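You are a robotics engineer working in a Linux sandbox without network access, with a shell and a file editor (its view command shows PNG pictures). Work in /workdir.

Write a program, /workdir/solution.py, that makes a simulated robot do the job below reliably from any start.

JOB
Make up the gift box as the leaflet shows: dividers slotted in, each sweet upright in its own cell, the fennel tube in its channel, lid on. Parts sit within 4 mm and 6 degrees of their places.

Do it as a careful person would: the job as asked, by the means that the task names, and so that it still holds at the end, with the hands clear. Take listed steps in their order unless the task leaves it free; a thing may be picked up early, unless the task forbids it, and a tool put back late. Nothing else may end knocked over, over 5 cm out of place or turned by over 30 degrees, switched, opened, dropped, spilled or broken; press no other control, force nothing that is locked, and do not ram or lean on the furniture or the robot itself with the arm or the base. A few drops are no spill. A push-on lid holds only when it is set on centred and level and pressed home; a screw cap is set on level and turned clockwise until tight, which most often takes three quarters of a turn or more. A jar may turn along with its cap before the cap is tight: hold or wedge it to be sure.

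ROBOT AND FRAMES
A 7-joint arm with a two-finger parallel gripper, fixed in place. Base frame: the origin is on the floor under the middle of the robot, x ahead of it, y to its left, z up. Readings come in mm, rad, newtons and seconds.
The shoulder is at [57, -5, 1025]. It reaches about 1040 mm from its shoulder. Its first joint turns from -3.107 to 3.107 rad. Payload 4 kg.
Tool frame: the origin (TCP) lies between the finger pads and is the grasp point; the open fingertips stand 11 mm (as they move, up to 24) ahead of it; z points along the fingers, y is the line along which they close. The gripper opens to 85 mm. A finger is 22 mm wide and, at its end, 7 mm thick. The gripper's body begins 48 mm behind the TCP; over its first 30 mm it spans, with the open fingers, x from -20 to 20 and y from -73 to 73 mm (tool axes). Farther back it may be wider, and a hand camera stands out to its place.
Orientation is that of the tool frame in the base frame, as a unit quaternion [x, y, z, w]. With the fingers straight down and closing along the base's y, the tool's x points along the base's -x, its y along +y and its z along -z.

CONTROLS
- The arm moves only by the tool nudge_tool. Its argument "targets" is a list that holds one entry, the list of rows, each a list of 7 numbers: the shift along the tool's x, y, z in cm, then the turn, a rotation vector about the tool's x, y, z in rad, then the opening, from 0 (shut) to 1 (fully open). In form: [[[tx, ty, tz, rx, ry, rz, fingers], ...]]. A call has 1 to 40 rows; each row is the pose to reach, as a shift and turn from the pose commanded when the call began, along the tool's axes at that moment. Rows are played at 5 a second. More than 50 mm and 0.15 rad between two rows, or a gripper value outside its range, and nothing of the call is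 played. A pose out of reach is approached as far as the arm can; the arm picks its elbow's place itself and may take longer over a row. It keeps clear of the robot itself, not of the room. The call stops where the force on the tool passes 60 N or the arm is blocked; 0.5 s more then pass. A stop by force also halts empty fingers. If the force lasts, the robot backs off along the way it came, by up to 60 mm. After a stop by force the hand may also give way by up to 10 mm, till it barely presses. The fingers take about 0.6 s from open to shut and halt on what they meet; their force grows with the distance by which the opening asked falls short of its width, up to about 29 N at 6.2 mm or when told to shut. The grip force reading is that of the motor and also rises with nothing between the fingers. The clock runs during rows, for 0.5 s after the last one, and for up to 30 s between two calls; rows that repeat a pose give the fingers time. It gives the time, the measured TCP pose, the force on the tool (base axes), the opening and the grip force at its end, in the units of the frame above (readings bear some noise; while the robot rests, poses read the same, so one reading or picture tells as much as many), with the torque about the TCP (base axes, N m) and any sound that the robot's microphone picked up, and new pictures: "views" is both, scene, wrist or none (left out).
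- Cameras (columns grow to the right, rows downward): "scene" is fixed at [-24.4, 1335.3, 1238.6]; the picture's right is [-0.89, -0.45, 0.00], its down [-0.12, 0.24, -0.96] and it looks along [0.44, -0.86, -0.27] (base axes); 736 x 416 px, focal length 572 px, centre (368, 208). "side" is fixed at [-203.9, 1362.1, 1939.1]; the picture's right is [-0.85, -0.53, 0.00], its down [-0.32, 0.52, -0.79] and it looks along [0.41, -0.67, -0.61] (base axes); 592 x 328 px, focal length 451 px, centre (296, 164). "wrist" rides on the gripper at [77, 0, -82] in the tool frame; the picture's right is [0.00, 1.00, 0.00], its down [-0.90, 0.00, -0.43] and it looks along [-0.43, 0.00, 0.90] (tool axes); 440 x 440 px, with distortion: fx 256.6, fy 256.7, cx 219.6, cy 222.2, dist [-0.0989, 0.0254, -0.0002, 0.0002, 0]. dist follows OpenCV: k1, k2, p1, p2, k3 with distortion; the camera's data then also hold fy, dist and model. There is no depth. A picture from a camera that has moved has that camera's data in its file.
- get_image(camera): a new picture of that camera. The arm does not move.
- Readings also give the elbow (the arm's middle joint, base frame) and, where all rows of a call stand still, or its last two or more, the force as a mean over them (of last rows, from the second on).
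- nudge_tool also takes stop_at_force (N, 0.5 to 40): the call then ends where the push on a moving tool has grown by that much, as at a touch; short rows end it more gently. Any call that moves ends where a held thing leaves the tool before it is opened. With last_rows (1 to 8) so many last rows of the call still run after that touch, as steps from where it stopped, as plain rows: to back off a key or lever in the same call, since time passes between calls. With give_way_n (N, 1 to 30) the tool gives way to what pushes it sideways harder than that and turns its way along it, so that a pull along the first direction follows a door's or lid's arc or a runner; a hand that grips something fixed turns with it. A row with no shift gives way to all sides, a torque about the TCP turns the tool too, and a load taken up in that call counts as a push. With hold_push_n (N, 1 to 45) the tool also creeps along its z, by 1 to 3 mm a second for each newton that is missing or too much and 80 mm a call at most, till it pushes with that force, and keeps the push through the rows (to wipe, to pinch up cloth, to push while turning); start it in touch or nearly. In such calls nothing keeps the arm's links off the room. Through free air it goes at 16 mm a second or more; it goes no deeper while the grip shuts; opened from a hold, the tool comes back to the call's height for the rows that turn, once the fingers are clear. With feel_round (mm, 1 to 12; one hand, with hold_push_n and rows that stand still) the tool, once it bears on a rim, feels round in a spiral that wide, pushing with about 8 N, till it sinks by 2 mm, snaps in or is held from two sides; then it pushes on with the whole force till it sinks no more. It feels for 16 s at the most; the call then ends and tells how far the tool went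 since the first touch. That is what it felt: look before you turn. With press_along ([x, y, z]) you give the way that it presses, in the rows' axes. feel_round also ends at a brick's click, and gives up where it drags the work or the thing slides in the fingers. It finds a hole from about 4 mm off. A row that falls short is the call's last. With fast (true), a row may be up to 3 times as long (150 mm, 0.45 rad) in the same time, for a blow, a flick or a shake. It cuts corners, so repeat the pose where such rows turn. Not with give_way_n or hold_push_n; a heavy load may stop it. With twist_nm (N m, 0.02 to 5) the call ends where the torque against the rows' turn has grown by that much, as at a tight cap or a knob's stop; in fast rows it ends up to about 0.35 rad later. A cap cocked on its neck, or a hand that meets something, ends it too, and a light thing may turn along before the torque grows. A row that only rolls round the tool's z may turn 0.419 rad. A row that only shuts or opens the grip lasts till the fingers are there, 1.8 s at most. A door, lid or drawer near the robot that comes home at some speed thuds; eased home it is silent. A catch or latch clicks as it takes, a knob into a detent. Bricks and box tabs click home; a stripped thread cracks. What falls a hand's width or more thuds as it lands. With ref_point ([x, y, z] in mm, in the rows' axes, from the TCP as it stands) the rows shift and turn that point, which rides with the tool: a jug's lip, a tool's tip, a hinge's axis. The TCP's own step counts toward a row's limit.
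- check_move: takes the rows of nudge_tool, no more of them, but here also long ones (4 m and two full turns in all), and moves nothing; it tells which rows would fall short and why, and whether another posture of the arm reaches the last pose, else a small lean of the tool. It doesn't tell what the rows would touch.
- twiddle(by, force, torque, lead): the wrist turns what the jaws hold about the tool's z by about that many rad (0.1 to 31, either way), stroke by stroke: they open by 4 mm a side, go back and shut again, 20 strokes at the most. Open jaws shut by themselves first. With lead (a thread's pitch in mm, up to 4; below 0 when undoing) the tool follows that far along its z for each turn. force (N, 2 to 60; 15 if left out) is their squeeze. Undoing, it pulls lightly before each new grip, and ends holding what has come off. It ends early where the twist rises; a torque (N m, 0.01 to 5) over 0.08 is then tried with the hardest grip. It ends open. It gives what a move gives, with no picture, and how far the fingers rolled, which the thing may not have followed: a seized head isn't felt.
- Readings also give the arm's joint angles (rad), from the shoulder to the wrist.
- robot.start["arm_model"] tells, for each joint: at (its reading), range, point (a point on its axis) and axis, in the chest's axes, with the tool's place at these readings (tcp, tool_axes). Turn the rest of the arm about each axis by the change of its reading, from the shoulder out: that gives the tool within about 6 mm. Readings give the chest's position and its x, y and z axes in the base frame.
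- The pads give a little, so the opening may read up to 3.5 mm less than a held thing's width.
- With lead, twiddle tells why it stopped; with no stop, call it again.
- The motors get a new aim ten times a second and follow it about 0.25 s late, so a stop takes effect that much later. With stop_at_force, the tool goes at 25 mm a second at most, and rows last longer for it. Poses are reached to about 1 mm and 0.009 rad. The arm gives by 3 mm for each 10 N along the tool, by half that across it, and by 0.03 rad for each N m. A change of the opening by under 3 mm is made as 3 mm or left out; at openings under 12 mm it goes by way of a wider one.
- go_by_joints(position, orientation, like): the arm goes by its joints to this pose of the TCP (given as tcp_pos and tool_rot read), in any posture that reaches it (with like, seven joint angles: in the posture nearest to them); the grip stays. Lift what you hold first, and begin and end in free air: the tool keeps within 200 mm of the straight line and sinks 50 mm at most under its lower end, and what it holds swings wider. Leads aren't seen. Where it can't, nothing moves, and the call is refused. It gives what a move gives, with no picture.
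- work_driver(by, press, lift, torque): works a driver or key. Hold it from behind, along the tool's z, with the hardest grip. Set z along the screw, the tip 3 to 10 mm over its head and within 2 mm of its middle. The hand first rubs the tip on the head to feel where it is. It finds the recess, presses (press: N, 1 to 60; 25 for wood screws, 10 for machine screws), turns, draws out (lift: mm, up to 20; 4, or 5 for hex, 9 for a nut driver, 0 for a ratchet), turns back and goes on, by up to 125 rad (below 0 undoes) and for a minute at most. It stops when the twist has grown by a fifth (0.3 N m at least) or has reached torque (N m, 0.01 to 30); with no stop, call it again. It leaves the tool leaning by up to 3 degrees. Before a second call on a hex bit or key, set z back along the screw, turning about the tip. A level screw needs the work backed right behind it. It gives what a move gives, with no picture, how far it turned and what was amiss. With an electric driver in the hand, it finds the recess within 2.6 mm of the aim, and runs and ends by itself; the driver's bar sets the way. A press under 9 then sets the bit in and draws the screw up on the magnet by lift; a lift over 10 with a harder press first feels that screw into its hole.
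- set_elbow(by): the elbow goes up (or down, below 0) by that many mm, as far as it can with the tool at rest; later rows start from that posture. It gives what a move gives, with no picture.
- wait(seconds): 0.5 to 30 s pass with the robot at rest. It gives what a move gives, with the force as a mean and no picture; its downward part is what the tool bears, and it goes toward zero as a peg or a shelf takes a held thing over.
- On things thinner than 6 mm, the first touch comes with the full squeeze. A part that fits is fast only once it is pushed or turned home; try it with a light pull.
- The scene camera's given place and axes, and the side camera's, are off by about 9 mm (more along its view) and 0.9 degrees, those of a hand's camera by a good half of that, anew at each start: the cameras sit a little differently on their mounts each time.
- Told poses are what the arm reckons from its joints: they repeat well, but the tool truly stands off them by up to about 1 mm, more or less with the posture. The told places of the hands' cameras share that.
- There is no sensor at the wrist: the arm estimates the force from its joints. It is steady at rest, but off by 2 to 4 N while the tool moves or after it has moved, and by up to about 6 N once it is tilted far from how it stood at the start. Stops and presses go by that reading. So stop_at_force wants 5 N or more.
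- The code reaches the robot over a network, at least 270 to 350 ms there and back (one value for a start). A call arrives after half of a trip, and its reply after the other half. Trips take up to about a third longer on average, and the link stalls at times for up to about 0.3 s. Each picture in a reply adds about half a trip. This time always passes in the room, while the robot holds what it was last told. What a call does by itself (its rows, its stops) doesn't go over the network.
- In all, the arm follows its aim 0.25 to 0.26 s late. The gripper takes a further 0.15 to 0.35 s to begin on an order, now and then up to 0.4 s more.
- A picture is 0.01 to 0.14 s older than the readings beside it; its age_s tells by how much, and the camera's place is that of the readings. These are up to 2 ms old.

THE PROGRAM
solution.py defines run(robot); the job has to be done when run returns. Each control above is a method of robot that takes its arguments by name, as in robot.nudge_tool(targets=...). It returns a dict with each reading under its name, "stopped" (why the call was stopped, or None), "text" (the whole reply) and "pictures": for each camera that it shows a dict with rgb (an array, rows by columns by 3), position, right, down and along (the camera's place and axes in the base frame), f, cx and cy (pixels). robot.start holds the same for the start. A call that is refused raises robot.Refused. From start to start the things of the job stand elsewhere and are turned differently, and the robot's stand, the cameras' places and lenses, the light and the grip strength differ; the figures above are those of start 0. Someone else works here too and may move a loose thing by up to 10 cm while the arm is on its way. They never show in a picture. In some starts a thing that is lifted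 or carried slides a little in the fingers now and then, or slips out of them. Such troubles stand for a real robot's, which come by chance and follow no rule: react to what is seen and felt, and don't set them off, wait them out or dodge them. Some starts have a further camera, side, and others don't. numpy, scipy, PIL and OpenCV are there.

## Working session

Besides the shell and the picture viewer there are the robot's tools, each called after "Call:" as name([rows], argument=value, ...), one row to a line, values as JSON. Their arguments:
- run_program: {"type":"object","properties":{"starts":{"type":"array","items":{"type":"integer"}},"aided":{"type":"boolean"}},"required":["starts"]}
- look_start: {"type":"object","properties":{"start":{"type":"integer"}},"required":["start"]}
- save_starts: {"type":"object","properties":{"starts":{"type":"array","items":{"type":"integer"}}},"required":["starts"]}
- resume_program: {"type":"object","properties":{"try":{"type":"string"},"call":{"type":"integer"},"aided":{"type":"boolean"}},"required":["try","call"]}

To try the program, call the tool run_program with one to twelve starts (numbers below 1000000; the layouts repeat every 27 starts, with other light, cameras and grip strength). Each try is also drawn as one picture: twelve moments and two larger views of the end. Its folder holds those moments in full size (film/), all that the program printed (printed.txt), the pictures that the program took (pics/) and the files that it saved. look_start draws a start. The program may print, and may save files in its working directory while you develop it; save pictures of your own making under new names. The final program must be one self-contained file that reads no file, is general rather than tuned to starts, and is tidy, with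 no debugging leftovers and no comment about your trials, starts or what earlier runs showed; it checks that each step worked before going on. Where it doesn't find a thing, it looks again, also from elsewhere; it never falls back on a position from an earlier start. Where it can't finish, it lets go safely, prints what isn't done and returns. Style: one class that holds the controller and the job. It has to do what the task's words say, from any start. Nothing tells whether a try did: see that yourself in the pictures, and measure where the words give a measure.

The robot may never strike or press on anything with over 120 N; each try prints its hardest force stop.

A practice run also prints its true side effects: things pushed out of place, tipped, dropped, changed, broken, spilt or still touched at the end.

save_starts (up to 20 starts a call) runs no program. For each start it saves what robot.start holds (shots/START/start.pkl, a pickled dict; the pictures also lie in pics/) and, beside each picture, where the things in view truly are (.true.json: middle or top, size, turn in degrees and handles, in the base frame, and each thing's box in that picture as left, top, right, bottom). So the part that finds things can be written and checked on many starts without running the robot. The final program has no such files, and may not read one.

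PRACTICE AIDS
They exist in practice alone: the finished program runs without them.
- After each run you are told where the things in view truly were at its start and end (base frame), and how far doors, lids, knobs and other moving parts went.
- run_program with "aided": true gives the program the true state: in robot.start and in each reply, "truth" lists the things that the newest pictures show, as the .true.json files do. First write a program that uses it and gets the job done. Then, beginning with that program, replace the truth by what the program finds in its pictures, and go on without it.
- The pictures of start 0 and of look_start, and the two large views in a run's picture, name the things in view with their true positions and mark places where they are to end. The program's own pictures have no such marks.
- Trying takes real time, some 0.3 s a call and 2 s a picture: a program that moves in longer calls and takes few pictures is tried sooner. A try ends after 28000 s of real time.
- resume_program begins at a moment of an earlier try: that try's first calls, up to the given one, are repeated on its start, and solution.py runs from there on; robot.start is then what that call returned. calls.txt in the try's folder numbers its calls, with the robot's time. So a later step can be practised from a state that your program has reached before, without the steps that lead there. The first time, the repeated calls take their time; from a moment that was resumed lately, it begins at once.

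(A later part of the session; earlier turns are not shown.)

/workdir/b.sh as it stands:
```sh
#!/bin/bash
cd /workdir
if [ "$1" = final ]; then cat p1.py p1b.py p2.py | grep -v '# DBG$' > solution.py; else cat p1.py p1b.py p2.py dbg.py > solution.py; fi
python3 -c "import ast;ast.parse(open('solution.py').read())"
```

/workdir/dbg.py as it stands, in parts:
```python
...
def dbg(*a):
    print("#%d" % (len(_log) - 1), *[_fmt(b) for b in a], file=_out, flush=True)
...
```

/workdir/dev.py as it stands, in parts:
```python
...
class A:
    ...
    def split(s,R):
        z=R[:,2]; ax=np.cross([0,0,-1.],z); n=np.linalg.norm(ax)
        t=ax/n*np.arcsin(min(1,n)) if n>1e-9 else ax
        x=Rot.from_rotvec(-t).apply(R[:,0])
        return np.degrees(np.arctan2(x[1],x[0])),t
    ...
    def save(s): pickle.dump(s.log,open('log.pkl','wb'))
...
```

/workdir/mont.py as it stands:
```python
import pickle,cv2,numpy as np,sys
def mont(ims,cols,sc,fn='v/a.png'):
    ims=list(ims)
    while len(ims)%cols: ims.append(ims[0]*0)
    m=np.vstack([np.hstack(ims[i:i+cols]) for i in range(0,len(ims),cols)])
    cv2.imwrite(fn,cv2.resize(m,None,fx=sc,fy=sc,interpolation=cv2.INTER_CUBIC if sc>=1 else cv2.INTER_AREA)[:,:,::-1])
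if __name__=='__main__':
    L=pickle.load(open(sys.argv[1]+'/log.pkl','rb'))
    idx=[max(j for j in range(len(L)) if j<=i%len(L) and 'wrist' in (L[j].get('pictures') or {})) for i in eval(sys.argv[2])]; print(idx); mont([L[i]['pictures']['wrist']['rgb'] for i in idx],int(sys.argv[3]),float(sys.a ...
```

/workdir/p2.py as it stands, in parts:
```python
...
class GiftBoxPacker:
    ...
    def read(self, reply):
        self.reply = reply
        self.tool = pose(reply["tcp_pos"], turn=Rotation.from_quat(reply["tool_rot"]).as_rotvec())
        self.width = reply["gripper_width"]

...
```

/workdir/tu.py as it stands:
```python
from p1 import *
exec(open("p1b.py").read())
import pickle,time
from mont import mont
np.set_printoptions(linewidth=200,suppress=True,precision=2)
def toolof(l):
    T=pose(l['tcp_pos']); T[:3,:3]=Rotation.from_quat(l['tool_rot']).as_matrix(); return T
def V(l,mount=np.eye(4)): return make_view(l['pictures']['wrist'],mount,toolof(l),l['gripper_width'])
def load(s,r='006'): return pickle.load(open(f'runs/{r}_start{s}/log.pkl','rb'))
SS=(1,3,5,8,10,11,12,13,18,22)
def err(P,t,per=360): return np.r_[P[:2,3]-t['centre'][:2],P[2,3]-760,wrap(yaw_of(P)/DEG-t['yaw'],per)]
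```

Call:
save_starts(starts=[2000,2001,2002,2003,2004,2005,2006,2007,2008,2009,2010,2011,2012,2013,2014,2015,2016,2017,2018,2019])

```text
shots/2000: start.pkl, pics/000_scene.true.json, pics/000_wrist.true.json, pics/000_side.true.json
shots/2001: start.pkl, pics/000_scene.true.json, pics/000_wrist.true.json, pics/000_side.true.json
shots/2002: start.pkl, pics/000_scene.true.json, pics/000_wrist.true.json, pics/000_side.true.json
shots/2003: start.pkl, pics/000_scene.true.json, pics/000_wrist.true.json, pics/000_side.true.json
shots/2004: start.pkl, pics/000_scene.true.json, pics/000_wrist.true.json, pics/000_side.true.json
shots/2005: start.pkl, pics/000_scene.true.json, pics/000_wrist.true.json, pics/000_side.true.json
shots/2006: start.pkl, pics/000_scene.true.json, pics/000_wrist.true.json, pics/000_side.true.json
shots/2007: start.pkl, pics/000_scene.true.json, pics/000_wrist.true.json, pics/000_side.true.json
shots/2008: start.pkl, pics/000_scene.true.json, pics/000_wrist.true.json, pics/000_side.true.json
shots/2009: start.pkl, pics/000_scene.true.json, pics/000_wrist.true.json, pics/000_side.true.json
shots/2010: start.pkl, pics/000_scene.true.json, pics/000_wrist.true.json, pics/000_side.true.json
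shots/2011: start.pkl, pics/000_scene.true.json, pics/000_wrist.true.json, pics/000_side.true.json
shots/2012: start.pkl, pics/000_scene.true.json, pics/000_wrist.true.json, pics/000_side.true.json
shots/2013: start.pkl, pics/000_scene.true.json, pics/000_wrist.true.json, pics/000_side.true.json
shots/2014: start.pkl, pics/000_scene.true.json, pics/000_wrist.true.json, pics/000_side.true.json
shots/2015: start.pkl, pics/000_scene.true.json, pics/000_wrist.true.json, pics/000_side.true.json
shots/2016: start.pkl, pics/000_scene.true.json, pics/000_wrist.true.json, pics/000_side.true.json
shots/2017: start.pkl, pics/000_scene.true.json, pics/000_wrist.true.json, pics/000_side.true.json
shots/2018: start.pkl, pics/000_scene.true.json, pics/000_wrist.true.json, pics/000_side.true.json
shots/2019: start.pkl, pics/000_scene.true.json, pics/000_wrist.true.json, pics/000_side.true.json
```

Call:
save_starts(starts=[2020,2021,2022,2023,2024,2025,2026,2027,2028,2029,2030,2031,2032,2033,2034,2035,2036,2037,2038,2039])

```text
shots/2020: start.pkl, pics/000_scene.true.json, pics/000_wrist.true.json, pics/000_side.true.json
shots/2021: start.pkl, pics/000_scene.true.json, pics/000_wrist.true.json, pics/000_side.true.json
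shots/2022: start.pkl, pics/000_scene.true.json, pics/000_wrist.true.json, pics/000_side.true.json
shots/2023: start.pkl, pics/000_scene.true.json, pics/000_wrist.true.json, pics/000_side.true.json
shots/2024: start.pkl, pics/000_scene.true.json, pics/000_wrist.true.json, pics/000_side.true.json
shots/2025: start.pkl, pics/000_scene.true.json, pics/000_wrist.true.json, pics/000_side.true.json
shots/2026: start.pkl, pics/000_scene.true.json, pics/000_wrist.true.json, pics/000_side.true.json
shots/2027: start.pkl, pics/000_scene.true.json, pics/000_wrist.true.json, pics/000_side.true.json
shots/2028: start.pkl, pics/000_scene.true.json, pics/000_wrist.true.json, pics/000_side.true.json
shots/2029: start.pkl, pics/000_scene.true.json, pics/000_wrist.true.json, pics/000_side.true.json
shots/2030: start.pkl, pics/000_scene.true.json, pics/000_wrist.true.json, pics/000_side.true.json
shots/2031: start.pkl, pics/000_scene.true.json, pics/000_wrist.true.json, pics/000_side.true.json
shots/2032: start.pkl, pics/000_scene.true.json, pics/000_wrist.true.json, pics/000_side.true.json
shots/2033: start.pkl, pics/000_scene.true.json, pics/000_wrist.true.json, pics/000_side.true.json
shots/2034: start.pkl, pics/000_scene.true.json, pics/000_wrist.true.json, pics/000_side.true.json
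shots/2035: start.pkl, pics/000_scene.true.json, pics/000_wrist.true.json, pics/000_side.true.json
shots/2036: start.pkl, pics/000_scene.true.json, pics/000_wrist.true.json, pics/000_side.true.json
shots/2037: start.pkl, pics/000_scene.true.json, pics/000_wrist.true.json, pics/000_side.true.json
shots/2038: start.pkl, pics/000_scene.true.json, pics/000_wrist.true.json, pics/000_side.true.json
shots/2039: start.pkl, pics/000_scene.true.json, pics/000_wrist.true.json, pics/000_side.true.json
```

Call:
save_starts(starts=[2040,2041,2042,2043,2044,2045,2046,2047,2048,2049,2050,2051,2052,2053,1001,1003,1005,1006,1007,1008])

```text
shots/2040: start.pkl, pics/000_scene.true.json, pics/000_wrist.true.json, pics/000_side.true.json
shots/2041: start.pkl, pics/000_scene.true.json, pics/000_wrist.true.json, pics/000_side.true.json
shots/2042: start.pkl, pics/000_scene.true.json, pics/000_wrist.true.json, pics/000_side.true.json
shots/2043: start.pkl, pics/000_scene.true.json, pics/000_wrist.true.json, pics/000_side.true.json
shots/2044: start.pkl, pics/000_scene.true.json, pics/000_wrist.true.json, pics/000_side.true.json
shots/2045: start.pkl, pics/000_scene.true.json, pics/000_wrist.true.json, pics/000_side.true.json
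shots/2046: start.pkl, pics/000_scene.true.json, pics/000_wrist.true.json, pics/000_side.true.json
shots/2047: start.pkl, pics/000_scene.true.json, pics/000_wrist.true.json, pics/000_side.true.json
shots/2048: start.pkl, pics/000_scene.true.json, pics/000_wrist.true.json, pics/000_side.true.json
shots/2049: start.pkl, pics/000_scene.true.json, pics/000_wrist.true.json, pics/000_side.true.json
shots/2050: start.pkl, pics/000_scene.true.json, pics/000_wrist.true.json, pics/000_side.true.json
shots/2051: start.pkl, pics/000_scene.true.json, pics/000_wrist.true.json, pics/000_side.true.json
shots/2052: start.pkl, pics/000_scene.true.json, pics/000_wrist.true.json, pics/000_side.true.json
shots/2053: start.pkl, pics/000_scene.true.json, pics/000_wrist.true.json, pics/000_side.true.json
shots/1001: start.pkl, pics/000_scene.true.json, pics/000_wrist.true.json, pics/000_side.true.json
shots/1003: start.pkl, pics/000_scene.true.json, pics/000_wrist.true.json, pics/000_side.true.json
shots/1005: start.pkl, pics/000_scene.true.json, pics/000_wrist.true.json, pics/000_side.true.json
shots/1006: start.pkl, pics/000_scene.true.json, pics/000_wrist.true.json, pics/000_side.true.json
shots/1007: start.pkl, pics/000_scene.true.json, pics/000_wrist.true.json, pics/000_side.true.json
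shots/1008: start.pkl, pics/000_scene.true.json, pics/000_wrist.true.json, pics/000_side.true.json
```

```bash
cd /workdir && cat > t27.py <<'E'
from tu import *
import glob
R=[]
for d in glob.glob('shots/*'):
    s=int(d[6:]); st=pickle.load(open(d+'/start.pkl','rb')); im=np.asarray(st['pictures']['wrist']['rgb']); f=im.astype(np.float32)
    floor=f[230:300,150:290].reshape(-1,3); top=f[:110].reshape(-1,3)
    fing=f[400:,150:290]
    g=cv2.cvtColor(im,cv2.COLOR_RGB2GRAY).astype(np.float32)
    noise=np.median(np.abs(g-cv2.GaussianBlur(g,(0,0),1.2))[400:,170:270])
    sharp=np.percentile(np.abs(cv2.Laplacian(cv2.GaussianBlur(g,(0,0),0.7),cv2.CV_32F)),99)/np.percentile(np.abs(cv2.Laplacian(cv2.GaussianBlur(g,(0,0),2),cv2.CV_32F)),99)
    m=np.median(floor,0)
    R.append((s,np.median(top.max(1)),(top.min(1)>245).mean()*100,m.max(),m[0]/m[2],m[1]/np.sqrt(m[0]*m[2]),noise,sharp))
R=np.array(sorted(R)); np.save('light.npy',R)
for k,n in enumerate('top clip floor r/b g noise sharp'.split()):
    o=np.argsort(R[:,k+1]); f=lambda I:' '.join('%d:%.3g'%(R[i,0],R[i,k+1]) for i in I)
    print(n,'| lo',f(o[:4]),'| med %.3g |hi'%np.median(R[:,k+1]),f(o[-5:]))
E
python3 t27.py
```

```text
top | lo 2042:85 2041:86 29:90 2031:90 | med 114 |hi 2022:143 2010:145 2034:151 2018:154 1006:170
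clip | lo 0:0 1:0 2:0 3:0 | med 0 |hi 2049:0 2050:0 2051:0 2052:0 2053:0
floor | lo 22:44 2020:55 2029:67 2047:72 | med 116 |hi 2040:149 2027:157 1001:162 2014:164 2011:182
r/b | lo 2035:0.947 2030:0.969 2033:1.05 21:1.06 | med 1.29 |hi 2053:1.68 26:1.74 2025:2 2020:2.29 22:2.93
g | lo 2009:0.303 1007:0.305 10:0.309 20:0.316 | med 0.796 |hi 2012:1.05 2053:1.06 7:1.07 2020:1.13 22:1.13
noise | lo 2021:0.366 2044:0.377 2037:0.382 21:0.403 | med 1.31 |hi 2013:3.82 26:4.05 2028:4.22 2007:4.66 23:5.08
sharp | lo 2036:2.63 1:2.79 2006:2.83 12:3.03 | med 4.11 |hi 2002:5.52 21:5.55 29:5.62 2027:5.78 2043:5.91
```

```bash
cd /workdir && ./b.sh && python3 - <<'E'
from tu import *
import glob
R=[]
for d in glob.glob('shots/*'):
    s=int(d[6:]); st=pickle.load(open(d+'/start.pkl','rb')); f=np.asarray(st['pictures']['wrist']['rgb'],np.float32)
    m=np.r_[f[380:430,10:70].reshape(-1,3),f[380:430,370:430].reshape(-1,3)].mean(0)
    R.append((s,m.mean(),m[0]/m[2],m[1]/np.sqrt(m[0]*m[2])))
R=np.array(sorted(R))
for k,n in enumerate('grey r/b g'.split()):
    o=np.argsort(R[:,k+1]); f=lambda I:' '.join('%d:%.3g'%(R[i,0],R[i,k+1]) for i in I)
    print(n,'| lo',f(o[:5]),'| med %.3g |hi'%np.median(R[:,k+1]),f(o[-5:]))
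E
cat > ev2.py <<'E'
"""Summary of dev runs from their debug logs."""
import sys,glob,re,numpy as np
for d in sorted(glob.glob('runs/%s_start*'%sys.argv[1])):
    t=open(d+'/dbg.txt').read(); o=[d[14:]]
    F={}
    for n,s in re.findall(r'find ([a-z ]+?) (-?[\d.]+) \[',t): F.setdefault(n.split()[0],[]).append(float(s))
    o.append(' '.join('%s%.2f'%(k[:3],min([x for x in v if x>0] or [0]))+('x%d'%sum(x==0 for x in v) if 0 in v else '') for k,v in F.items()))
    o.append('lost:'+','.join(re.findall(r'LOST (\w+)',t)))
    o.append('slides %d gone %d thereNone %d heldNone %d boxNone %d calib %d'%(t.count(' slide '),t.count('GONE'),t.count('there None'),t.count('held None'),t.count('box None'),t.count('calib')))
    last={}
    for k,c,x,y,a,b in re.findall(r'sweet\? (\w+) (\([^)]*\)) \(\[ *(\S+) +(\S+) *\] (\S+) (\S+)\)',t): last[c]=(np.hypot(float(x),float(y)),abs(float(a)),float(b))
    if last: v=np.array(list(last.values())); o.append('sw %d %.1f %.1f body%.2f'%(len(v),v[:,0].max(),v[:,1].max(),v[:,2].min()))
    tu=re.findall(r'tube\? \[ *(\S+) +(\S+)',t); o.append('tube %s'%(tu[-1],) if tu else '')
    print(*o)
E
python3 ev2.py 041
```

```text
grey | lo 2041:15.5 2024:16.1 22:17.2 2052:17.7 2039:18.6 | med 27.9 |hi 2022:64.9 2:65.5 20:67.9 2034:72.2 2019:80.2
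r/b | lo 2030:0.949 2035:0.974 0:1.08 17:1.09 2007:1.09 | med 1.26 |hi 20:1.46 22:1.48 2032:1.48 2048:1.48 2025:1.69
g | lo 2022:0.711 2023:0.762 2034:0.799 26:0.817 2051:0.827 | med 1.02 |hi 2049:1.08 2052:1.08 2044:1.08 2006:1.09 2024:1.11
1001 box0.89 rac0.98 ped1.00 pin1.00 lad0.96 bar0.96 fen0.91 lid0.86 lost: slides 5 gone 0 thereNone 0 heldNone 0 boxNone 5 calib 1 sw 12 2.3 3.0 body0.88 tube ('-0.8', '-1.78')
1002 box0.96 rac0.97 lad0.96 pin1.00 ped1.00 bar0.98 fen0.88 lid0.90 lost: slides 4 gone 0 thereNone 0 heldNone 1 boxNone 3 calib 1 sw 12 2.3 1.7 body0.88 tube ('-1.2', '1.5')
1003 box0.96 rac0.97 div1.10 pin0.95 lad0.92 ped1.00 bar0.97 fen0.82 lid0.86 lost:divider,divider slides 0 gone 0 thereNone 1 heldNone 0 boxNone 2 calib 1 sw 12 2.4 2.4 body0.76 tube ('1.2', '-0.52')
1004 box0.96 rac0.97 bar0.99 ped1.00 lad0.95 pin1.00 fen0.90 lid0.90 lost: slides 4 gone 0 thereNone 0 heldNone 0 boxNone 0 calib 1 sw 12 1.8 2.0 body0.89 tube ('0.8', '0.9')
1005 box0.86 rac0.98 ped1.00 pin0.94 lad0.94 bar0.95 fen0.87 lid0.88 lost: slides 6 gone 0 thereNone 0 heldNone 0 boxNone 3 calib 1 sw 12 2.0 0.8 body0.78 tube ('-1.4', '-2.58')
1006 box0.72 rac0.97 lad0.80 bar0.93 pin0.83 ped0.99 fen0.34 lost: slides 8 gone 0 thereNone 0 heldNone 0 boxNone 4 calib 1 sw 12 2.3 1.2 body0.55 
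1007 box0.94 rac0.98 div0.98 lad0.93 bar0.95 pin0.91 ped0.99 fen0.85 lid0.87 lost:divider slides 18 gone 0 thereNone 0 heldNone 0 boxNone 4 calib 1 sw 12 3.2 1.2 body0.80 tube ('-0.', '-0.11')
1008 box0.76 lost: slides 0 gone 0 thereNone 0 heldNone 0 boxNone 0 calib 6 
```

Call:
run_program(starts=[2041,2034,2018,2030,2025,2036,2007,1006,1008])

```text
start 2041: the program ran to its end; ended at 729 s after 284 calls; force stops 0; side effects: none; picture: runs/045_start2041/film.png
truly, at the start (base frame, mm): open gift box middle [618.0, 135.0, 777.0], turned 3.0 degrees; long divider middle [600.0, 363.0, 778.0], turned 0.0 degrees; long divider middle [600.0, 338.0, 778.0], turned 0.0 degrees; short divider middle [600.0, 313.0, 778.0], turned 0.0 degrees; short divider middle [600.0, 288.0, 778.0], turned 0.0 degrees; short divider middle [600.0, 263.0, 778.0], turned 0.0 degrees; gift box lid middle [599.0, 486.0, 786.0], turned -90.0 degrees; orange laddu middle [499.0, -96.0, 778.0], turned -90.0 degrees; orange laddu middle [499.0, -160.0, 778.0], turned -90.0 degrees; orange laddu middle [499.0, -224.0, 778.0], turned -90.0 degrees; pistachio barfi middle [551.0, -96.0, 778.0], turned -90.0 degrees; pistachio barfi middle [551.0, -160.0, 778.0], turned -90.0 degrees; pistachio barfi middle [551.0, -224.0, 778.0], turned -90.0 degrees; brown peda middle [603.0, -96.0, 778.0], turned -90.0 degrees; brown peda middle [603.0, -160.0, 778.0], turned -90.0 degrees; brown peda middle [603.0, -224.0, 778.0], turned -90.0 degrees
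truly, at the end (base frame, mm): open gift box middle [618.0, 135.0, 777.0], turned 3.0 degrees; long divider middle [617.0, 147.0, 774.0], turned 3.0 degrees; long divider middle [620.0, 101.0, 774.0], turned 3.0 degrees; short divider middle [573.0, 121.0, 774.0], turned 93.0 degrees; short divider middle [618.0, 124.0, 774.0], turned 93.0 degrees; short divider middle [665.0, 127.0, 774.0], turned 93.0 degrees; gift box lid middle [619.0, 135.0, 797.0], turned -177.0 degrees; orange laddu middle [645.0, 78.0, 778.0], turned 16.0 degrees; orange laddu middle [595.0, 125.0, 778.0], turned -71.0 degrees; orange laddu middle [546.0, 165.0, 778.0], turned -57.0 degrees; pistachio barfi middle [640.0, 125.0, 778.0], turned -86.0 degrees; pistachio barfi middle [593.0, 168.0, 778.0], turned -86.0 degrees; pistachio barfi middle [690.0, 82.0, 778.0], turned -87.0 degrees; brown peda middle [639.0, 170.0, 778.0], turned -74.0 degrees; brown peda middle [551.0, 73.0, 778.0], turned -68.0 degrees; brown peda middle [687.0, 128.0, 778.0], turned -63.0 degrees
The gift box is made up.

start 2034: the program ran to its end; ended at 974 s after 403 calls; force stops 0; side effects: none; picture: runs/045_start2034/film.png
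truly, at the start (base frame, mm): open gift box middle [719.0, 74.0, 777.0], turned 113.0 degrees; long divider middle [666.0, 374.0, 778.0], turned -5.0 degrees; long divider middle [664.0, 349.0, 778.0], turned -5.0 degrees; short divider middle [662.0, 324.0, 778.0], turned -5.0 degrees; short divider middle [660.0, 299.0, 778.0], turned -5.0 degrees; short divider middle [658.0, 274.0, 778.0], turned -5.0 degrees; gift box lid middle [663.0, 541.0, 786.0], turned -97.0 degrees; orange laddu middle [607.0, -113.0, 778.0], turned -95.0 degrees; orange laddu middle [601.0, -177.0, 778.0], turned -95.0 degrees; orange laddu middle [595.0, -240.0, 778.0], turned -95.0 degrees; pistachio barfi middle [659.0, -118.0, 778.0], turned -95.0 degrees; pistachio barfi middle [653.0, -182.0, 778.0], turned -95.0 degrees; pistachio barfi middle [647.0, -245.0, 778.0], turned -95.0 degrees; brown peda middle [711.0, -123.0, 778.0], turned -95.0 degrees; brown peda middle [705.0, -186.0, 778.0], turned -95.0 degrees; brown peda middle [699.0, -250.0, 778.0], turned -95.0 degrees
truly, at the end (base frame, mm): open gift box middle [720.0, 74.0, 777.0], turned 114.0 degrees; long divider middle [709.0, 69.0, 774.0], turned -66.0 degrees; long divider middle [751.0, 88.0, 774.0], turned -66.0 degrees; short divider middle [748.0, 36.0, 774.0], turned 24.0 degrees; short divider middle [729.0, 78.0, 774.0], turned 24.0 degrees; short divider middle [711.0, 120.0, 774.0], turned 24.0 degrees; gift box lid middle [719.0, 72.0, 797.0], turned -66.0 degrees; orange laddu middle [762.0, 117.0, 778.0], turned -62.0 degrees; orange laddu middle [739.0, 57.0, 778.0], turned -56.0 degrees; orange laddu middle [715.0, -3.0, 778.0], turned -143.0 degrees; pistachio barfi middle [744.0, 160.0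, 778.0], turned -66.0 degrees; pistachio barfi middle [696.0, 38.0, 778.0], turned -66.0 degrees; pistachio barfi middle [720.0, 99.0, 778.0], turned -66.0 degrees; brown peda middle [678.0, 81.0, 778.0], turned -53.0 degrees; brown peda middle [797.0, 33.0, 778.0], turned -58.0 degrees; brown peda middle [701.0, 140.0, 778.0], turned -145.0 degrees
The gift box is made up.

start 2018: the program ran to its end; ended at 805 s after 326 calls; force stops 0; side effects: none; picture: runs/045_start2018/film.png
truly, at the start (base frame, mm): open gift box middle [587.0, 50.0, 777.0], turned 17.0 degrees; long divider middle [565.0, 320.0, 778.0], turned -1.0 degrees; long divider middle [564.0, 295.0, 778.0], turned -1.0 degrees; short divider middle [564.0, 270.0, 778.0], turned -1.0 degrees; short divider middle [563.0, 245.0, 778.0], turned -1.0 degrees; short divider middle [563.0, 220.0, 778.0], turned -1.0 degrees; gift box lid middle [585.0, 462.0, 786.0], turned 82.0 degrees; orange laddu middle [511.0, -146.0, 778.0], turned -95.0 degrees; orange laddu middle [505.0, -209.0, 778.0], turned -95.0 degrees; orange laddu middle [500.0, -273.0, 778.0], turned -95.0 degrees; pistachio barfi middle [563.0, -150.0, 778.0], turned -95.0 degrees; pistachio barfi middle [557.0, -214.0, 778.0], turned -95.0 degrees; pistachio barfi middle [552.0, -278.0, 778.0], turned -95.0 degrees; brown peda middle [614.0, -155.0, 778.0], turned -95.0 degrees; brown peda middle [609.0, -218.0, 778.0], turned -95.0 degrees; brown peda middle [604.0, -282.0, 778.0], turned -95.0 degrees
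truly, at the end (base frame, mm): open gift box middle [588.0, 50.0, 777.0], turned 17.0 degrees; long divider middle [584.0, 62.0, 774.0], turned 17.0 degrees; long divider middle [598.0, 18.0, 774.0], turned 17.0 degrees; short divider middle [547.0, 26.0, 774.0], turned -73.0 degrees; short divider middle [590.0, 40.0, 774.0], turned -73.0 degrees; short divider middle [635.0, 53.0, 774.0], turned -73.0 degrees; gift box lid middle [588.0, 50.0, 797.0], turned 17.0 degrees; orange laddu middle [511.0, 64.0, 778.0], turned -63.0 degrees; orange laddu middle [568.0, 35.0, 778.0], turned -54.0 degrees; orange laddu middle [626.0, 3.0, 778.0], turned -126.0 degrees; pistachio barfi middle [554.0, 77.0, 778.0], turned -72.0 degrees; pistachio barfi middle [612.0, 46.0, 778.0], turned -72.0 degrees; pistachio barfi middle [669.0, 18.0, 778.0], turned -74.0 degrees; brown peda middle [657.0, 59.0, 778.0], turned -62.0 degrees; brown peda middle [538.0, -23.0, 778.0], turned -54.0 degrees; brown peda middle [600.0, 91.0, 778.0], turned -48.0 degrees
The gift box is made up.

start 2030: the program ran to its end; ended at 619 s after 227 calls; force stops 0; side effects: none; picture: runs/045_start2030/film.png
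truly, at the start (base frame, mm): open gift box middle [585.0, 91.0, 777.0], turned -66.0 degrees; long divider middle [575.0, 362.0, 778.0], turned 1.0 degrees; long divider middle [575.0, 337.0, 778.0], turned 1.0 degrees; short divider middle [575.0, 312.0, 778.0], turned 1.0 degrees; short divider middle [576.0, 287.0, 778.0], turned 1.0 degrees; short divider middle [576.0, 262.0, 778.0], turned 1.0 degrees; gift box lid middle [532.0, 541.0, 785.0], turned 93.0 degrees; orange laddu middle [492.0, -105.0, 778.0], turned 166.0 degrees; orange laddu middle [501.0, -185.0, 778.0], turned -93.0 degrees; orange laddu middle [498.0, -249.0, 778.0], turned -93.0 degrees; pistachio barfi middle [556.0, -124.0, 778.0], turned -93.0 degrees; pistachio barfi middle [553.0, -188.0, 778.0], turned -93.0 degrees; pistachio barfi middle [550.0, -252.0, 778.0], turned -93.0 degrees; brown peda middle [608.0, -127.0, 778.0], turned -93.0 degrees; brown peda middle [605.0, -191.0, 778.0], turned -93.0 degrees; brown peda middle [605.0, -240.0, 778.0], turned 179.0 degrees
truly, at the end (base frame, mm): open gift box middle [583.0, 103.0, 777.0], turned -67.0 degrees; long divider middle [594.0, 108.0, 774.0], turned -67.0 degrees; long divider middle [552.0, 90.0, 774.0], turned -68.0 degrees; short divider middle [555.0, 142.0, 774.0], turned 23.0 degrees; short divider middle [573.0, 99.0, 774.0], turned 23.0 degrees; short divider middle [590.0, 56.0, 774.0], turned 23.0 degrees; gift box lid middle [532.0, 544.0, 785.0], turned 93.0 degrees; orange laddu middle [492.0, -105.0, 778.0], turned 166.0 degrees; orange laddu middle [501.0, -185.0, 778.0], turned -93.0 degrees; orange laddu middle [540.0, 64.0, 778.0], turned -47.0 degrees; pistachio barfi middle [556.0, -124.0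, 778.0], turned -93.0 degrees; pistachio barfi middle [557.0, 22.0, 778.0], turned -67.0 degrees; pistachio barfi middle [550.0, -252.0, 778.0], turned -93.0 degrees; brown peda middle [599.0, 39.0, 778.0], turned -145.0 degrees; brown peda middle [556.0, -184.0, 778.0], turned -92.0 degrees; brown peda middle [605.0, -240.0, 778.0], turned 179.0 degrees
Stopped: no pink was found. Not done: putting the sweets in their cells; laying the fennel tube in its channel; checking the sweets once more; putting the lid on.

start 2025: the program ran to its end; ended at 134 s after 29 calls; force stops 0; side effects: none; picture: runs/045_start2025/film.png
truly, at the start (base frame, mm): open gift box middle [680.0, 167.0, 777.0], turned -128.0 degrees; long divider middle [605.0, 422.0, 778.0], turned 0.0 degrees; long divider middle [605.0, 397.0, 778.0], turned 0.0 degrees; short divider middle [605.0, 372.0, 778.0], turned 0.0 degrees; short divider middle [605.0, 347.0, 778.0], turned 0.0 degrees; short divider middle [605.0, 322.0, 778.0], turned 0.0 degrees; gift box lid middle [649.0, 563.0, 786.0], turned 175.0 degrees; orange laddu middle [541.0, -57.0, 778.0], turned -80.0 degrees; orange laddu middle [552.0, -120.0, 778.0], turned -80.0 degrees; orange laddu middle [565.0, -203.0, 778.0], turned 177.0 degrees; pistachio barfi middle [592.0, -47.0, 778.0], turned -80.0 degrees; pistachio barfi middle [603.0, -110.0, 778.0], turned -80.0 degrees; pistachio barfi middle [615.0, -173.0, 778.0], turned -80.0 degrees; brown peda middle [643.0, -38.0, 778.0], turned -80.0 degrees; brown peda middle [654.0, -101.0, 778.0], turned -80.0 degrees; brown peda middle [666.0, -164.0, 778.0], turned -80.0 degrees
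truly, at the end (base frame, mm): open gift box middle [680.0, 167.0, 777.0], turned -128.0 degrees; long divider middle [605.0, 422.0, 778.0], turned 0.0 degrees; long divider middle [605.0, 397.0, 778.0], turned 0.0 degrees; short divider middle [605.0, 372.0, 778.0], turned 0.0 degrees; short divider middle [605.0, 347.0, 778.0], turned 0.0 degrees; short divider middle [605.0, 322.0, 778.0], turned 0.0 degrees; gift box lid middle [649.0, 563.0, 786.0], turned 175.0 degrees; orange laddu middle [541.0, -57.0, 778.0], turned -80.0 degrees; orange laddu middle [552.0, -120.0, 778.0], turned -80.0 degrees; orange laddu middle [565.0, -203.0, 778.0], turned 177.0 degrees; pistachio barfi middle [592.0, -47.0, 778.0], turned -80.0 degrees; pistachio barfi middle [603.0, -110.0, 778.0], turned -80.0 degrees; pistachio barfi middle [615.0, -173.0, 778.0], turned -80.0 degrees; brown peda middle [643.0, -38.0, 778.0], turned -80.0 degrees; brown peda middle [654.0, -101.0, 778.0], turned -80.0 degrees; brown peda middle [666.0, -164.0, 778.0], turned -80.0 degrees
Stopped: the edges of the rack's board could not be made out. Not done: slotting in the dividers; putting the sweets in their cells; laying the fennel tube in its channel; checking the sweets once more; putting the lid on.

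start 2036: the program ran to its end; ended at 840 s after 329 calls; force stops 0; side effects: none; picture: runs/045_start2036/film.png
truly, at the start (base frame, mm): open gift box middle [545.0, 227.0, 777.0], turned -39.0 degrees; long divider middle [570.0, 516.0, 778.0], turned 6.0 degrees; long divider middle [572.0, 491.0, 778.0], turned 6.0 degrees; short divider middle [575.0, 466.0, 778.0], turned 6.0 degrees; short divider middle [578.0, 441.0, 778.0], turned 6.0 degrees; short divider middle [580.0, 416.0, 778.0], turned 6.0 degrees; gift box lid middle [542.0, 717.0, 785.0], turned 5.0 degrees; orange laddu middle [459.0, 42.0, 778.0], turned -96.0 degrees; orange laddu middle [453.0, -22.0, 778.0], turned -96.0 degrees; orange laddu middle [447.0, -86.0, 778.0], turned -96.0 degrees; pistachio barfi middle [511.0, 37.0, 778.0], turned -96.0 degrees; pistachio barfi middle [505.0, -27.0, 778.0], turned -96.0 degrees; pistachio barfi middle [499.0, -91.0, 778.0], turned -96.0 degrees; brown peda middle [563.0, 32.0, 778.0], turned -96.0 degrees; brown peda middle [557.0, -32.0, 778.0], turned -96.0 degrees; brown peda middle [551.0, -96.0, 778.0], turned -96.0 degrees
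truly, at the end (base frame, mm): open gift box middle [544.0, 227.0, 777.0], turned -39.0 degrees; long divider middle [552.0, 236.0, 774.0], turned -39.0 degrees; long divider middle [523.0, 200.0, 774.0], turned -39.0 degrees; short divider middle [502.0, 247.0, 774.0], turned 51.0 degrees; short divider middle [537.0, 219.0, 774.0], turned 51.0 degrees; short divider middle [574.0, 189.0, 774.0], turned 51.0 degrees; gift box lid middle [542.0, 717.0, 785.0], turned 5.0 degrees; orange laddu middle [512.0, 298.0, 778.0], turned -139.0 degrees; orange laddu middle [519.0, 235.0, 778.0], turned -52.0 degrees; orange laddu middle [527.0, 169.0, 778.0], turned -23.0 degrees; pistachio barfi middle [548.0, 268.0, 778.0], turned -38.0 degrees; pistachio barfi middle [562.0, 140.0, 778.0], turned -39.0 degrees; pistachio barfi middle [555.0, 204.0, 778.0], turned -39.0 degrees; brown peda middle [584.0, 240.0, 778.0], turned -46.0 degrees; brown peda middle [592.0, 176.0, 778.0], turned -142.0 degrees; brown peda middle [456.0, 226.0, 778.0], turned -28.0 degrees
Stopped: several tries failed. Not done: laying the fennel tube in its channel; checking the sweets once more; putting the lid on.

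start 2007: the program ran to its end; ended at 1018 s after 394 calls; force stops 0; side effects: none; picture: runs/045_start2007/film.png
truly, at the start (base frame, mm): open gift box middle [719.0, 74.0, 777.0], turned 113.0 degrees; long divider middle [666.0, 374.0, 778.0], turned -5.0 degrees; long divider middle [664.0, 349.0, 778.0], turned -5.0 degrees; short divider middle [662.0, 324.0, 778.0], turned -5.0 degrees; short divider middle [660.0, 299.0, 778.0], turned -5.0 degrees; short divider middle [658.0, 274.0, 778.0], turned -5.0 degrees; gift box lid middle [663.0, 541.0, 786.0], turned -97.0 degrees; orange laddu middle [607.0, -113.0, 778.0], turned -95.0 degrees; orange laddu middle [601.0, -177.0, 778.0], turned -95.0 degrees; orange laddu middle [595.0, -241.0, 778.0], turned -95.0 degrees; pistachio barfi middle [659.0, -118.0, 778.0], turned -95.0 degrees; pistachio barfi middle [653.0, -182.0, 778.0], turned -95.0 degrees; pistachio barfi middle [647.0, -245.0, 778.0], turned -95.0 degrees; brown peda middle [711.0, -123.0, 778.0], turned -95.0 degrees; brown peda middle [705.0, -187.0, 778.0], turned -95.0 degrees; brown peda middle [699.0, -250.0, 778.0], turned -95.0 degrees
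truly, at the end (base frame, mm): open gift box middle [720.0, 74.0, 777.0], turned 113.0 degrees; long divider middle [708.0, 70.0, 774.0], turned -67.0 degrees; long divider middle [751.0, 88.0, 774.0], turned -67.0 degrees; short divider middle [748.0, 36.0, 774.0], turned 23.0 degrees; short divider middle [729.0, 79.0, 774.0], turned 23.0 degrees; short divider middle [711.0, 121.0, 774.0], turned 23.0 degrees; gift box lid middle [719.0, 74.0, 797.0], turned -66.0 degrees; orange laddu middle [761.0, 119.0, 778.0], turned -54.0 degrees; orange laddu middle [740.0, 58.0, 778.0], turned -51.0 degrees; orange laddu middle [715.0, -2.0, 778.0], turned -143.0 degrees; pistachio barfi middle [696.0, 40.0, 778.0], turned -66.0 degrees; pistachio barfi middle [720.0, 101.0, 778.0], turned -66.0 degrees; pistachio barfi middle [744.0, 160.0, 778.0], turned -67.0 degrees; brown peda middle [700.0, 141.0, 778.0], turned -148.0 degrees; brown peda middle [797.0, 34.0, 778.0], turned -57.0 degrees; brown peda middle [678.0, 81.0, 778.0], turned -45.0 degrees
The gift box is made up.

start 1006: the program ran to its end; ended at 1157 s after 452 calls; force stops 0; side effects: none; picture: runs/045_start1006/film.png
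truly, at the start (base frame, mm): open gift box middle [715.0, 145.0, 777.0], turned 124.0 degrees; long divider middle [670.0, 420.0, 778.0], turned 0.0 degrees; long divider middle [670.0, 395.0, 778.0], turned 0.0 degrees; short divider middle [670.0, 370.0, 778.0], turned 0.0 degrees; short divider middle [670.0, 345.0, 778.0], turned 0.0 degrees; short divider middle [670.0, 320.0, 778.0], turned 0.0 degrees; gift box lid middle [681.0, 572.0, 786.0], turned -31.0 degrees; orange laddu middle [601.0, -68.0, 778.0], turned -88.0 degrees; orange laddu middle [604.0, -131.0, 778.0], turned -88.0 degrees; orange laddu middle [606.0, -195.0, 778.0], turned -88.0 degrees; pistachio barfi middle [653.0, -65.0, 778.0], turned -88.0 degrees; pistachio barfi middle [655.0, -129.0, 778.0], turned -88.0 degrees; pistachio barfi middle [658.0, -193.0, 778.0], turned -88.0 degrees; brown peda middle [705.0, -63.0, 778.0], turned -88.0 degrees; brown peda middle [707.0, -127.0, 778.0], turned -88.0 degrees; brown peda middle [710.0, -191.0, 778.0], turned -88.0 degrees
truly, at the end (base frame, mm): open gift box middle [715.0, 144.0, 777.0], turned 124.0 degrees; long divider middle [705.0, 137.0, 774.0], turned -56.0 degrees; long divider middle [743.0, 162.0, 774.0], turned -56.0 degrees; short divider middle [750.0, 112.0, 774.0], turned 34.0 degrees; short divider middle [724.0, 149.0, 774.0], turned 34.0 degrees; short divider middle [698.0, 187.0, 774.0], turned 34.0 degrees; gift box lid middle [681.0, 571.0, 786.0], turned -31.0 degrees; orange laddu middle [748.0, 196.0, 778.0], turned -46.0 degrees; orange laddu middle [738.0, 131.0, 778.0], turned -38.0 degrees; orange laddu middle [724.0, 68.0, 778.0], turned -115.0 degrees; pistachio barfi middle [699.0, 103.0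, 778.0], turned -55.0 degrees; pistachio barfi middle [712.0, 167.0, 778.0], turned -55.0 degrees; pistachio barfi middle [724.0, 231.0, 778.0], turned -56.0 degrees; brown peda middle [673.0, 143.0, 778.0], turned -46.0 degrees; brown peda middle [800.0, 120.0, 778.0], turned -45.0 degrees; brown peda middle [684.0, 206.0, 778.0], turned -133.0 degrees
Stopped: several tries failed. Not done: laying the fennel tube in its channel; checking the sweets once more; putting the lid on.

start 1008: the program ran to its end; ended at 1865 s after 473 calls; force stops 0; side effects: gb long on the floor; picture: runs/045_start1008/film.png
truly, at the start (base frame, mm): open gift box middle [719.0, 74.0, 777.0], turned 113.0 degrees; long divider middle [666.0, 374.0, 778.0], turned -5.0 degrees; long divider middle [664.0, 349.0, 778.0], turned -5.0 degrees; short divider middle [662.0, 324.0, 778.0], turned -5.0 degrees; short divider middle [660.0, 299.0, 778.0], turned -5.0 degrees; short divider middle [658.0, 274.0, 778.0], turned -5.0 degrees; gift box lid middle [663.0, 541.0, 786.0], turned -97.0 degrees; orange laddu middle [607.0, -113.0, 778.0], turned -95.0 degrees; orange laddu middle [601.0, -177.0, 778.0], turned -95.0 degrees; orange laddu middle [595.0, -240.0, 778.0], turned -95.0 degrees; pistachio barfi middle [659.0, -118.0, 778.0], turned -95.0 degrees; pistachio barfi middle [653.0, -182.0, 778.0], turned -95.0 degrees; pistachio barfi middle [647.0, -245.0, 778.0], turned -95.0 degrees; brown peda middle [711.0, -123.0, 778.0], turned -95.0 degrees; brown peda middle [705.0, -186.0, 778.0], turned -95.0 degrees; brown peda middle [699.0, -250.0, 778.0], turned -95.0 degrees
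truly, at the end (base frame, mm): open gift box middle [719.0, 75.0, 777.0], turned 113.0 degrees; long divider middle [308.0, 277.0, 1.0], turned 180.0 degrees; long divider middle [709.0, 70.0, 774.0], turned -67.0 degrees; short divider middle [662.0, 324.0, 778.0], turned -5.0 degrees; short divider middle [660.0, 299.0, 778.0], turned -5.0 degrees; short divider middle [658.0, 274.0, 778.0], turned -5.0 degrees; gift box lid middle [663.0, 541.0, 786.0], turned -97.0 degrees; orange laddu middle [607.0, -113.0, 778.0], turned -95.0 degrees; orange laddu middle [601.0, -177.0, 778.0], turned -95.0 degrees; orange laddu middle [595.0, -240.0, 778.0], turned -95.0 degrees; pistachio barfi middle [659.0, -118.0, 778.0], turned -95.0 degrees; pistachio barfi middle [653.0, -182.0, 778.0], turned -95.0 degrees; pistachio barfi middle [647.0, -245.0, 778.0], turned -95.0 degrees; brown peda middle [711.0, -123.0, 778.0], turned -95.0 degrees; brown peda middle [705.0, -186.0, 778.0], turned -95.0 degrees; brown peda middle [699.0, -250.0, 778.0], turned -95.0 degrees
Stopped: several tries failed. Not done: slotting in the dividers; putting the sweets in their cells; laying the fennel tube in its channel; checking the sweets once more; putting the lid on.
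```

```bash
cd /workdir && python3 ev2.py 042
```

```text
(no output)
```

```bash
cd /workdir && python3 ev2.py 045; for s in 2036 1006; do echo == $s; grep "tube\|there\|held\|lower" runs/045_start$s/dbg.txt | awk '/find fennel/{f=1} f' | cut -c1-110 | uniq | head -14; done; echo == 2030; tail -32 runs/045_start2030/dbg.txt | grep "^#" | cut -c1-120 | tail -5; grep -n "LOST\|RESCUE\|fallen" runs/045_start2030/dbg.txt | cut -c1-120 | head
```

```text
1006 box0.17 rac0.97 lad0.80 bar0.94 pin0.69 ped1.00 fen0.69 lost: slides 8 gone 1 thereNone 0 heldNone 0 boxNone 7 calib 1 sw 12 2.0 1.2 body0.59 
1008 box0.76 rac0.97 div0.16 lost: slides 0 gone 0 thereNone 0 heldNone 0 boxNone 0 calib 1 
2007 box0.91 rac0.98 div1.14 lad0.94 pin1.00 bar0.95 ped0.99 fen0.87 lid0.80 lost: slides 7 gone 0 thereNone 0 heldNone 0 boxNone 3 calib 1 sw 12 2.0 1.0 body0.80 tube ('0.4', '0.63')
2018 box0.95 rac0.98 ped0.98 pin0.76x2 lad0.73 bar0.98 fen0.86 lid0.89 lost: slides 4 gone 0 thereNone 0 heldNone 0 boxNone 2 calib 1 sw 12 1.8 1.4 body0.71 tube ('0.4', '-1.53')
2025 box0.85 rac0.54 lost: slides 0 gone 0 thereNone 0 heldNone 0 boxNone 0 calib 1 
2030 box0.73 rac0.97 bar0.96 ped0.98 lad0.90 pin0.00x4 lost: slides 2 gone 0 thereNone 0 heldNone 0 boxNone 3 calib 3 sw 3 1.1 0.3 body0.70 
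2034 box0.84 rac0.97 lad0.86 pin0.99 bar0.97 ped1.00 fen0.84 lid0.82 lost: slides 8 gone 0 thereNone 0 heldNone 0 boxNone 4 calib 1 sw 12 1.7 1.0 body0.67 tube ('0.4', '-1.26')
2036 box0.90 rac0.98 bar0.98 lad0.91 ped0.98 pin1.00 fen0.85 lost: slides 4 gone 0 thereNone 5 heldNone 0 boxNone 1 calib 1 sw 12 2.2 0.7 body0.83 
2041 box0.92 rac0.97 ped1.00 pin1.00 lad0.96 bar0.99 fen0.88 lid0.76 lost: slides 1 gone 0 thereNone 0 heldNone 0 boxNone 1 calib 1 sw 12 2.3 1.2 body0.85 tube ('0.8', '-1.16')
== 2036
#294 find fennel tube 0.87 [652.29 -40.88] 84.00
#295 tube [651.89 -40.84 771.75] 84.39 [-0. -0. -0.]
#296   there None
#299   tube? None 101.40
#300   tube? None 101.40
#301 find fennel tube 0.86 [652.29 -39.38] 84.00
#302 tube [652.01 -40.85 771.75] 84.31 [-0. -0. -0.]
#303   there None
#306   tube? None 101.40
#307   tube? None 101.40
#308 find fennel tube 0.88 [652.29 -40.88] 84.00
#309 tube [651.83 -40.63 771.75] 84.37 [-0. -0. -0.]
#310   there None
#313   tube? None 101.80
== 1006
#357 find fennel tube 0.69 [ 801.72 -125.  ] 93.00
#358 tube [ 802.58 -124.55  771.75] 92.16 [ 0.38 -9.99  0.  ]
#359   there [0.   0.13 0.  ]
#360   lower 19.40 (0.00 -0.60 1.00) 
#374   tube? None 101.40
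#375   tube? None 101.40
#376 find fennel tube 0.82 [ 803.22 -125.  ] 93.00
#377 tube [ 802.41 -124.56  771.75] 92.24 [ 0.39 -9.99  0.  ]
#378   there [ 0.4  -0.13  0.  ]
#379   lower 19.60 (-1.80 -1.60 1.10) 
#393   tube? None 101.80
#394   tube? None 101.80
#395 find fennel tube 0.76 [ 801.72 -125.  ] 93.00
#396 tube [ 802.54 -124.55  771.75] 92.17 [ 0.38 -9.99  0.  ]
== 2030
#212   sweet? laddu (23 -57) ([ 0.22 -0.52] 0.00 0.84)
#213 find pink 0.00 [598.46 169.23] 0.00
#217 find pink 0.00 [598.05 168.72] 0.00
#221 find pink 0.00 [ 654.24 -253.27] 0.00
#225 find pink 0.00 [568.35 259.53] 0.00
```

```bash
cd /workdir && sed -n '/^#360/,/^#374/p' runs/045_start1006/dbg.txt | cut -c1-130 | head; grep "^#" runs/045_start2030/dbg.txt | grep "calib\|find box\| box \[" | cut -c1-150 | head -12; python3 - <<'E'
from tu import *
P=lambda s:pickle.load(open('runs/045_start%d/log.pkl'%s,'rb'))
im=lambda L,i:L[max(j for j in range(i+1) if 'wrist' in (L[j].get('pictures') or {}))]['pictures']['wrist']['rgb']
A,B,C,D=P(2036),P(1006),P(2030),P(2025)
print(B[360]['text'][:420]); print(B[360]['joint angles'], B[360]['tcp_pos'], B[359]['tcp_pos'])
mont([im(A,296),im(C,221),im(C,212),im(D,12)],4,0.85)
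E
grep "^#" runs/045_start2025/dbg.txt | cut -c1-100 | tail -6
```

```text
#360 !! None (out of reach, approached as far as the arm can: row 4 (row 4: joint 1 at its end (1 is at the shoulder); short by 4.
#360   lower 19.40 (0.00 -0.60 1.00) 
#361 !! None (out of reach, approached as far as the arm can: row 3 (row 3: joint 1 at its end (1 is at the shoulder); short by 10
#362 !! None (out of reach, approached as far as the arm can: row 1 (row 1: joint 1 at its end (1 is at the shoulder); short by 27
#362   box None
#363 !! None (out of reach, approached as far as the arm can: row 1 (row 1: joint 1 at its end (1 is at the shoulder); short by 17
#363 find box 0.20 [759.3 100.6] 36.00
#364 !! None (out of reach, approached as far as the arm can: row 1 (row 1: joint 1 at its end (1 is at the shoulder); short by 8.
#367 find box 0.70 [665.32 395.33] 0.00
#372 find box 0.83 [716.74 142.85] 123.00
#3 find box 0.78 [587.7  93.6] 114.00
#9 calib (6 -6.00 [ 0.82  1.24 -2.38] [-0.04  0.28 -0.31] 2.48)
#10 find box 0.77 [587.7  93.6] 114.00
#16 calib (6 0.00 [ 2.95  2.36 -2.41] [ 0.18 -0.11 -0.48] 0.56)
#17 find box 0.77 [587.7  93.6] 114.00
#23 calib (6 -6.00 [ 2.07  2.27 -2.49] [ 0.19  0.   -0.31] 0.43)
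#24 find box 0.79 [585.2  93.6] 114.00
#25 box [586.37  93.73 760.  ] -65.91 0.63 87
#74 find box 0.73 [582.7  96.1] 114.00
#75 box [584.41  98.33 760.  ] -66.65 0.56 84
time: 855.4
tcp_pos: [794.4, -121.4, 811.3]
tool_rot: [0.747, -0.659, 0.066, -0.062]
ft_force: [0.0, -0.6, 1.0]
ft_torque: [-0.11, 0.19, -0.01]
gripper_width: 25.2
finger_force: 0.1
joint angles: [-3.063, -1.449, -1.456, 0.641, -1.691, 1.587, -0.888]
elbow: [476.0, 44.2, 1070.0]
out of reach, approached as far as the arm can: row 4 (row 4: joint 1 at its end (1 is at the shoulder); short by 4.0 mm and 0.017 rad)
join
[-3.063, -1.449, -1.456, 0.641, -1.691, 1.587, -0.888] [794.4, -121.4, 811.3] [793.2, -123.3, 819.0]
#10 find box 0.88 [677.2 167.6] 54.00
#11 box [679.77 167.81 760.  ] -127.64 0.73 117
#12 find rack of dividers 0.55 [605.87 374.16] 0.00
#16 find rack of dividers 0.54 [606.05 373.49] 0.00
#20 find rack of dividers 0.54 [605.84 374.76] 0.00
#24 find rack of dividers 0.54 [606.56 374.36] 0.00
```

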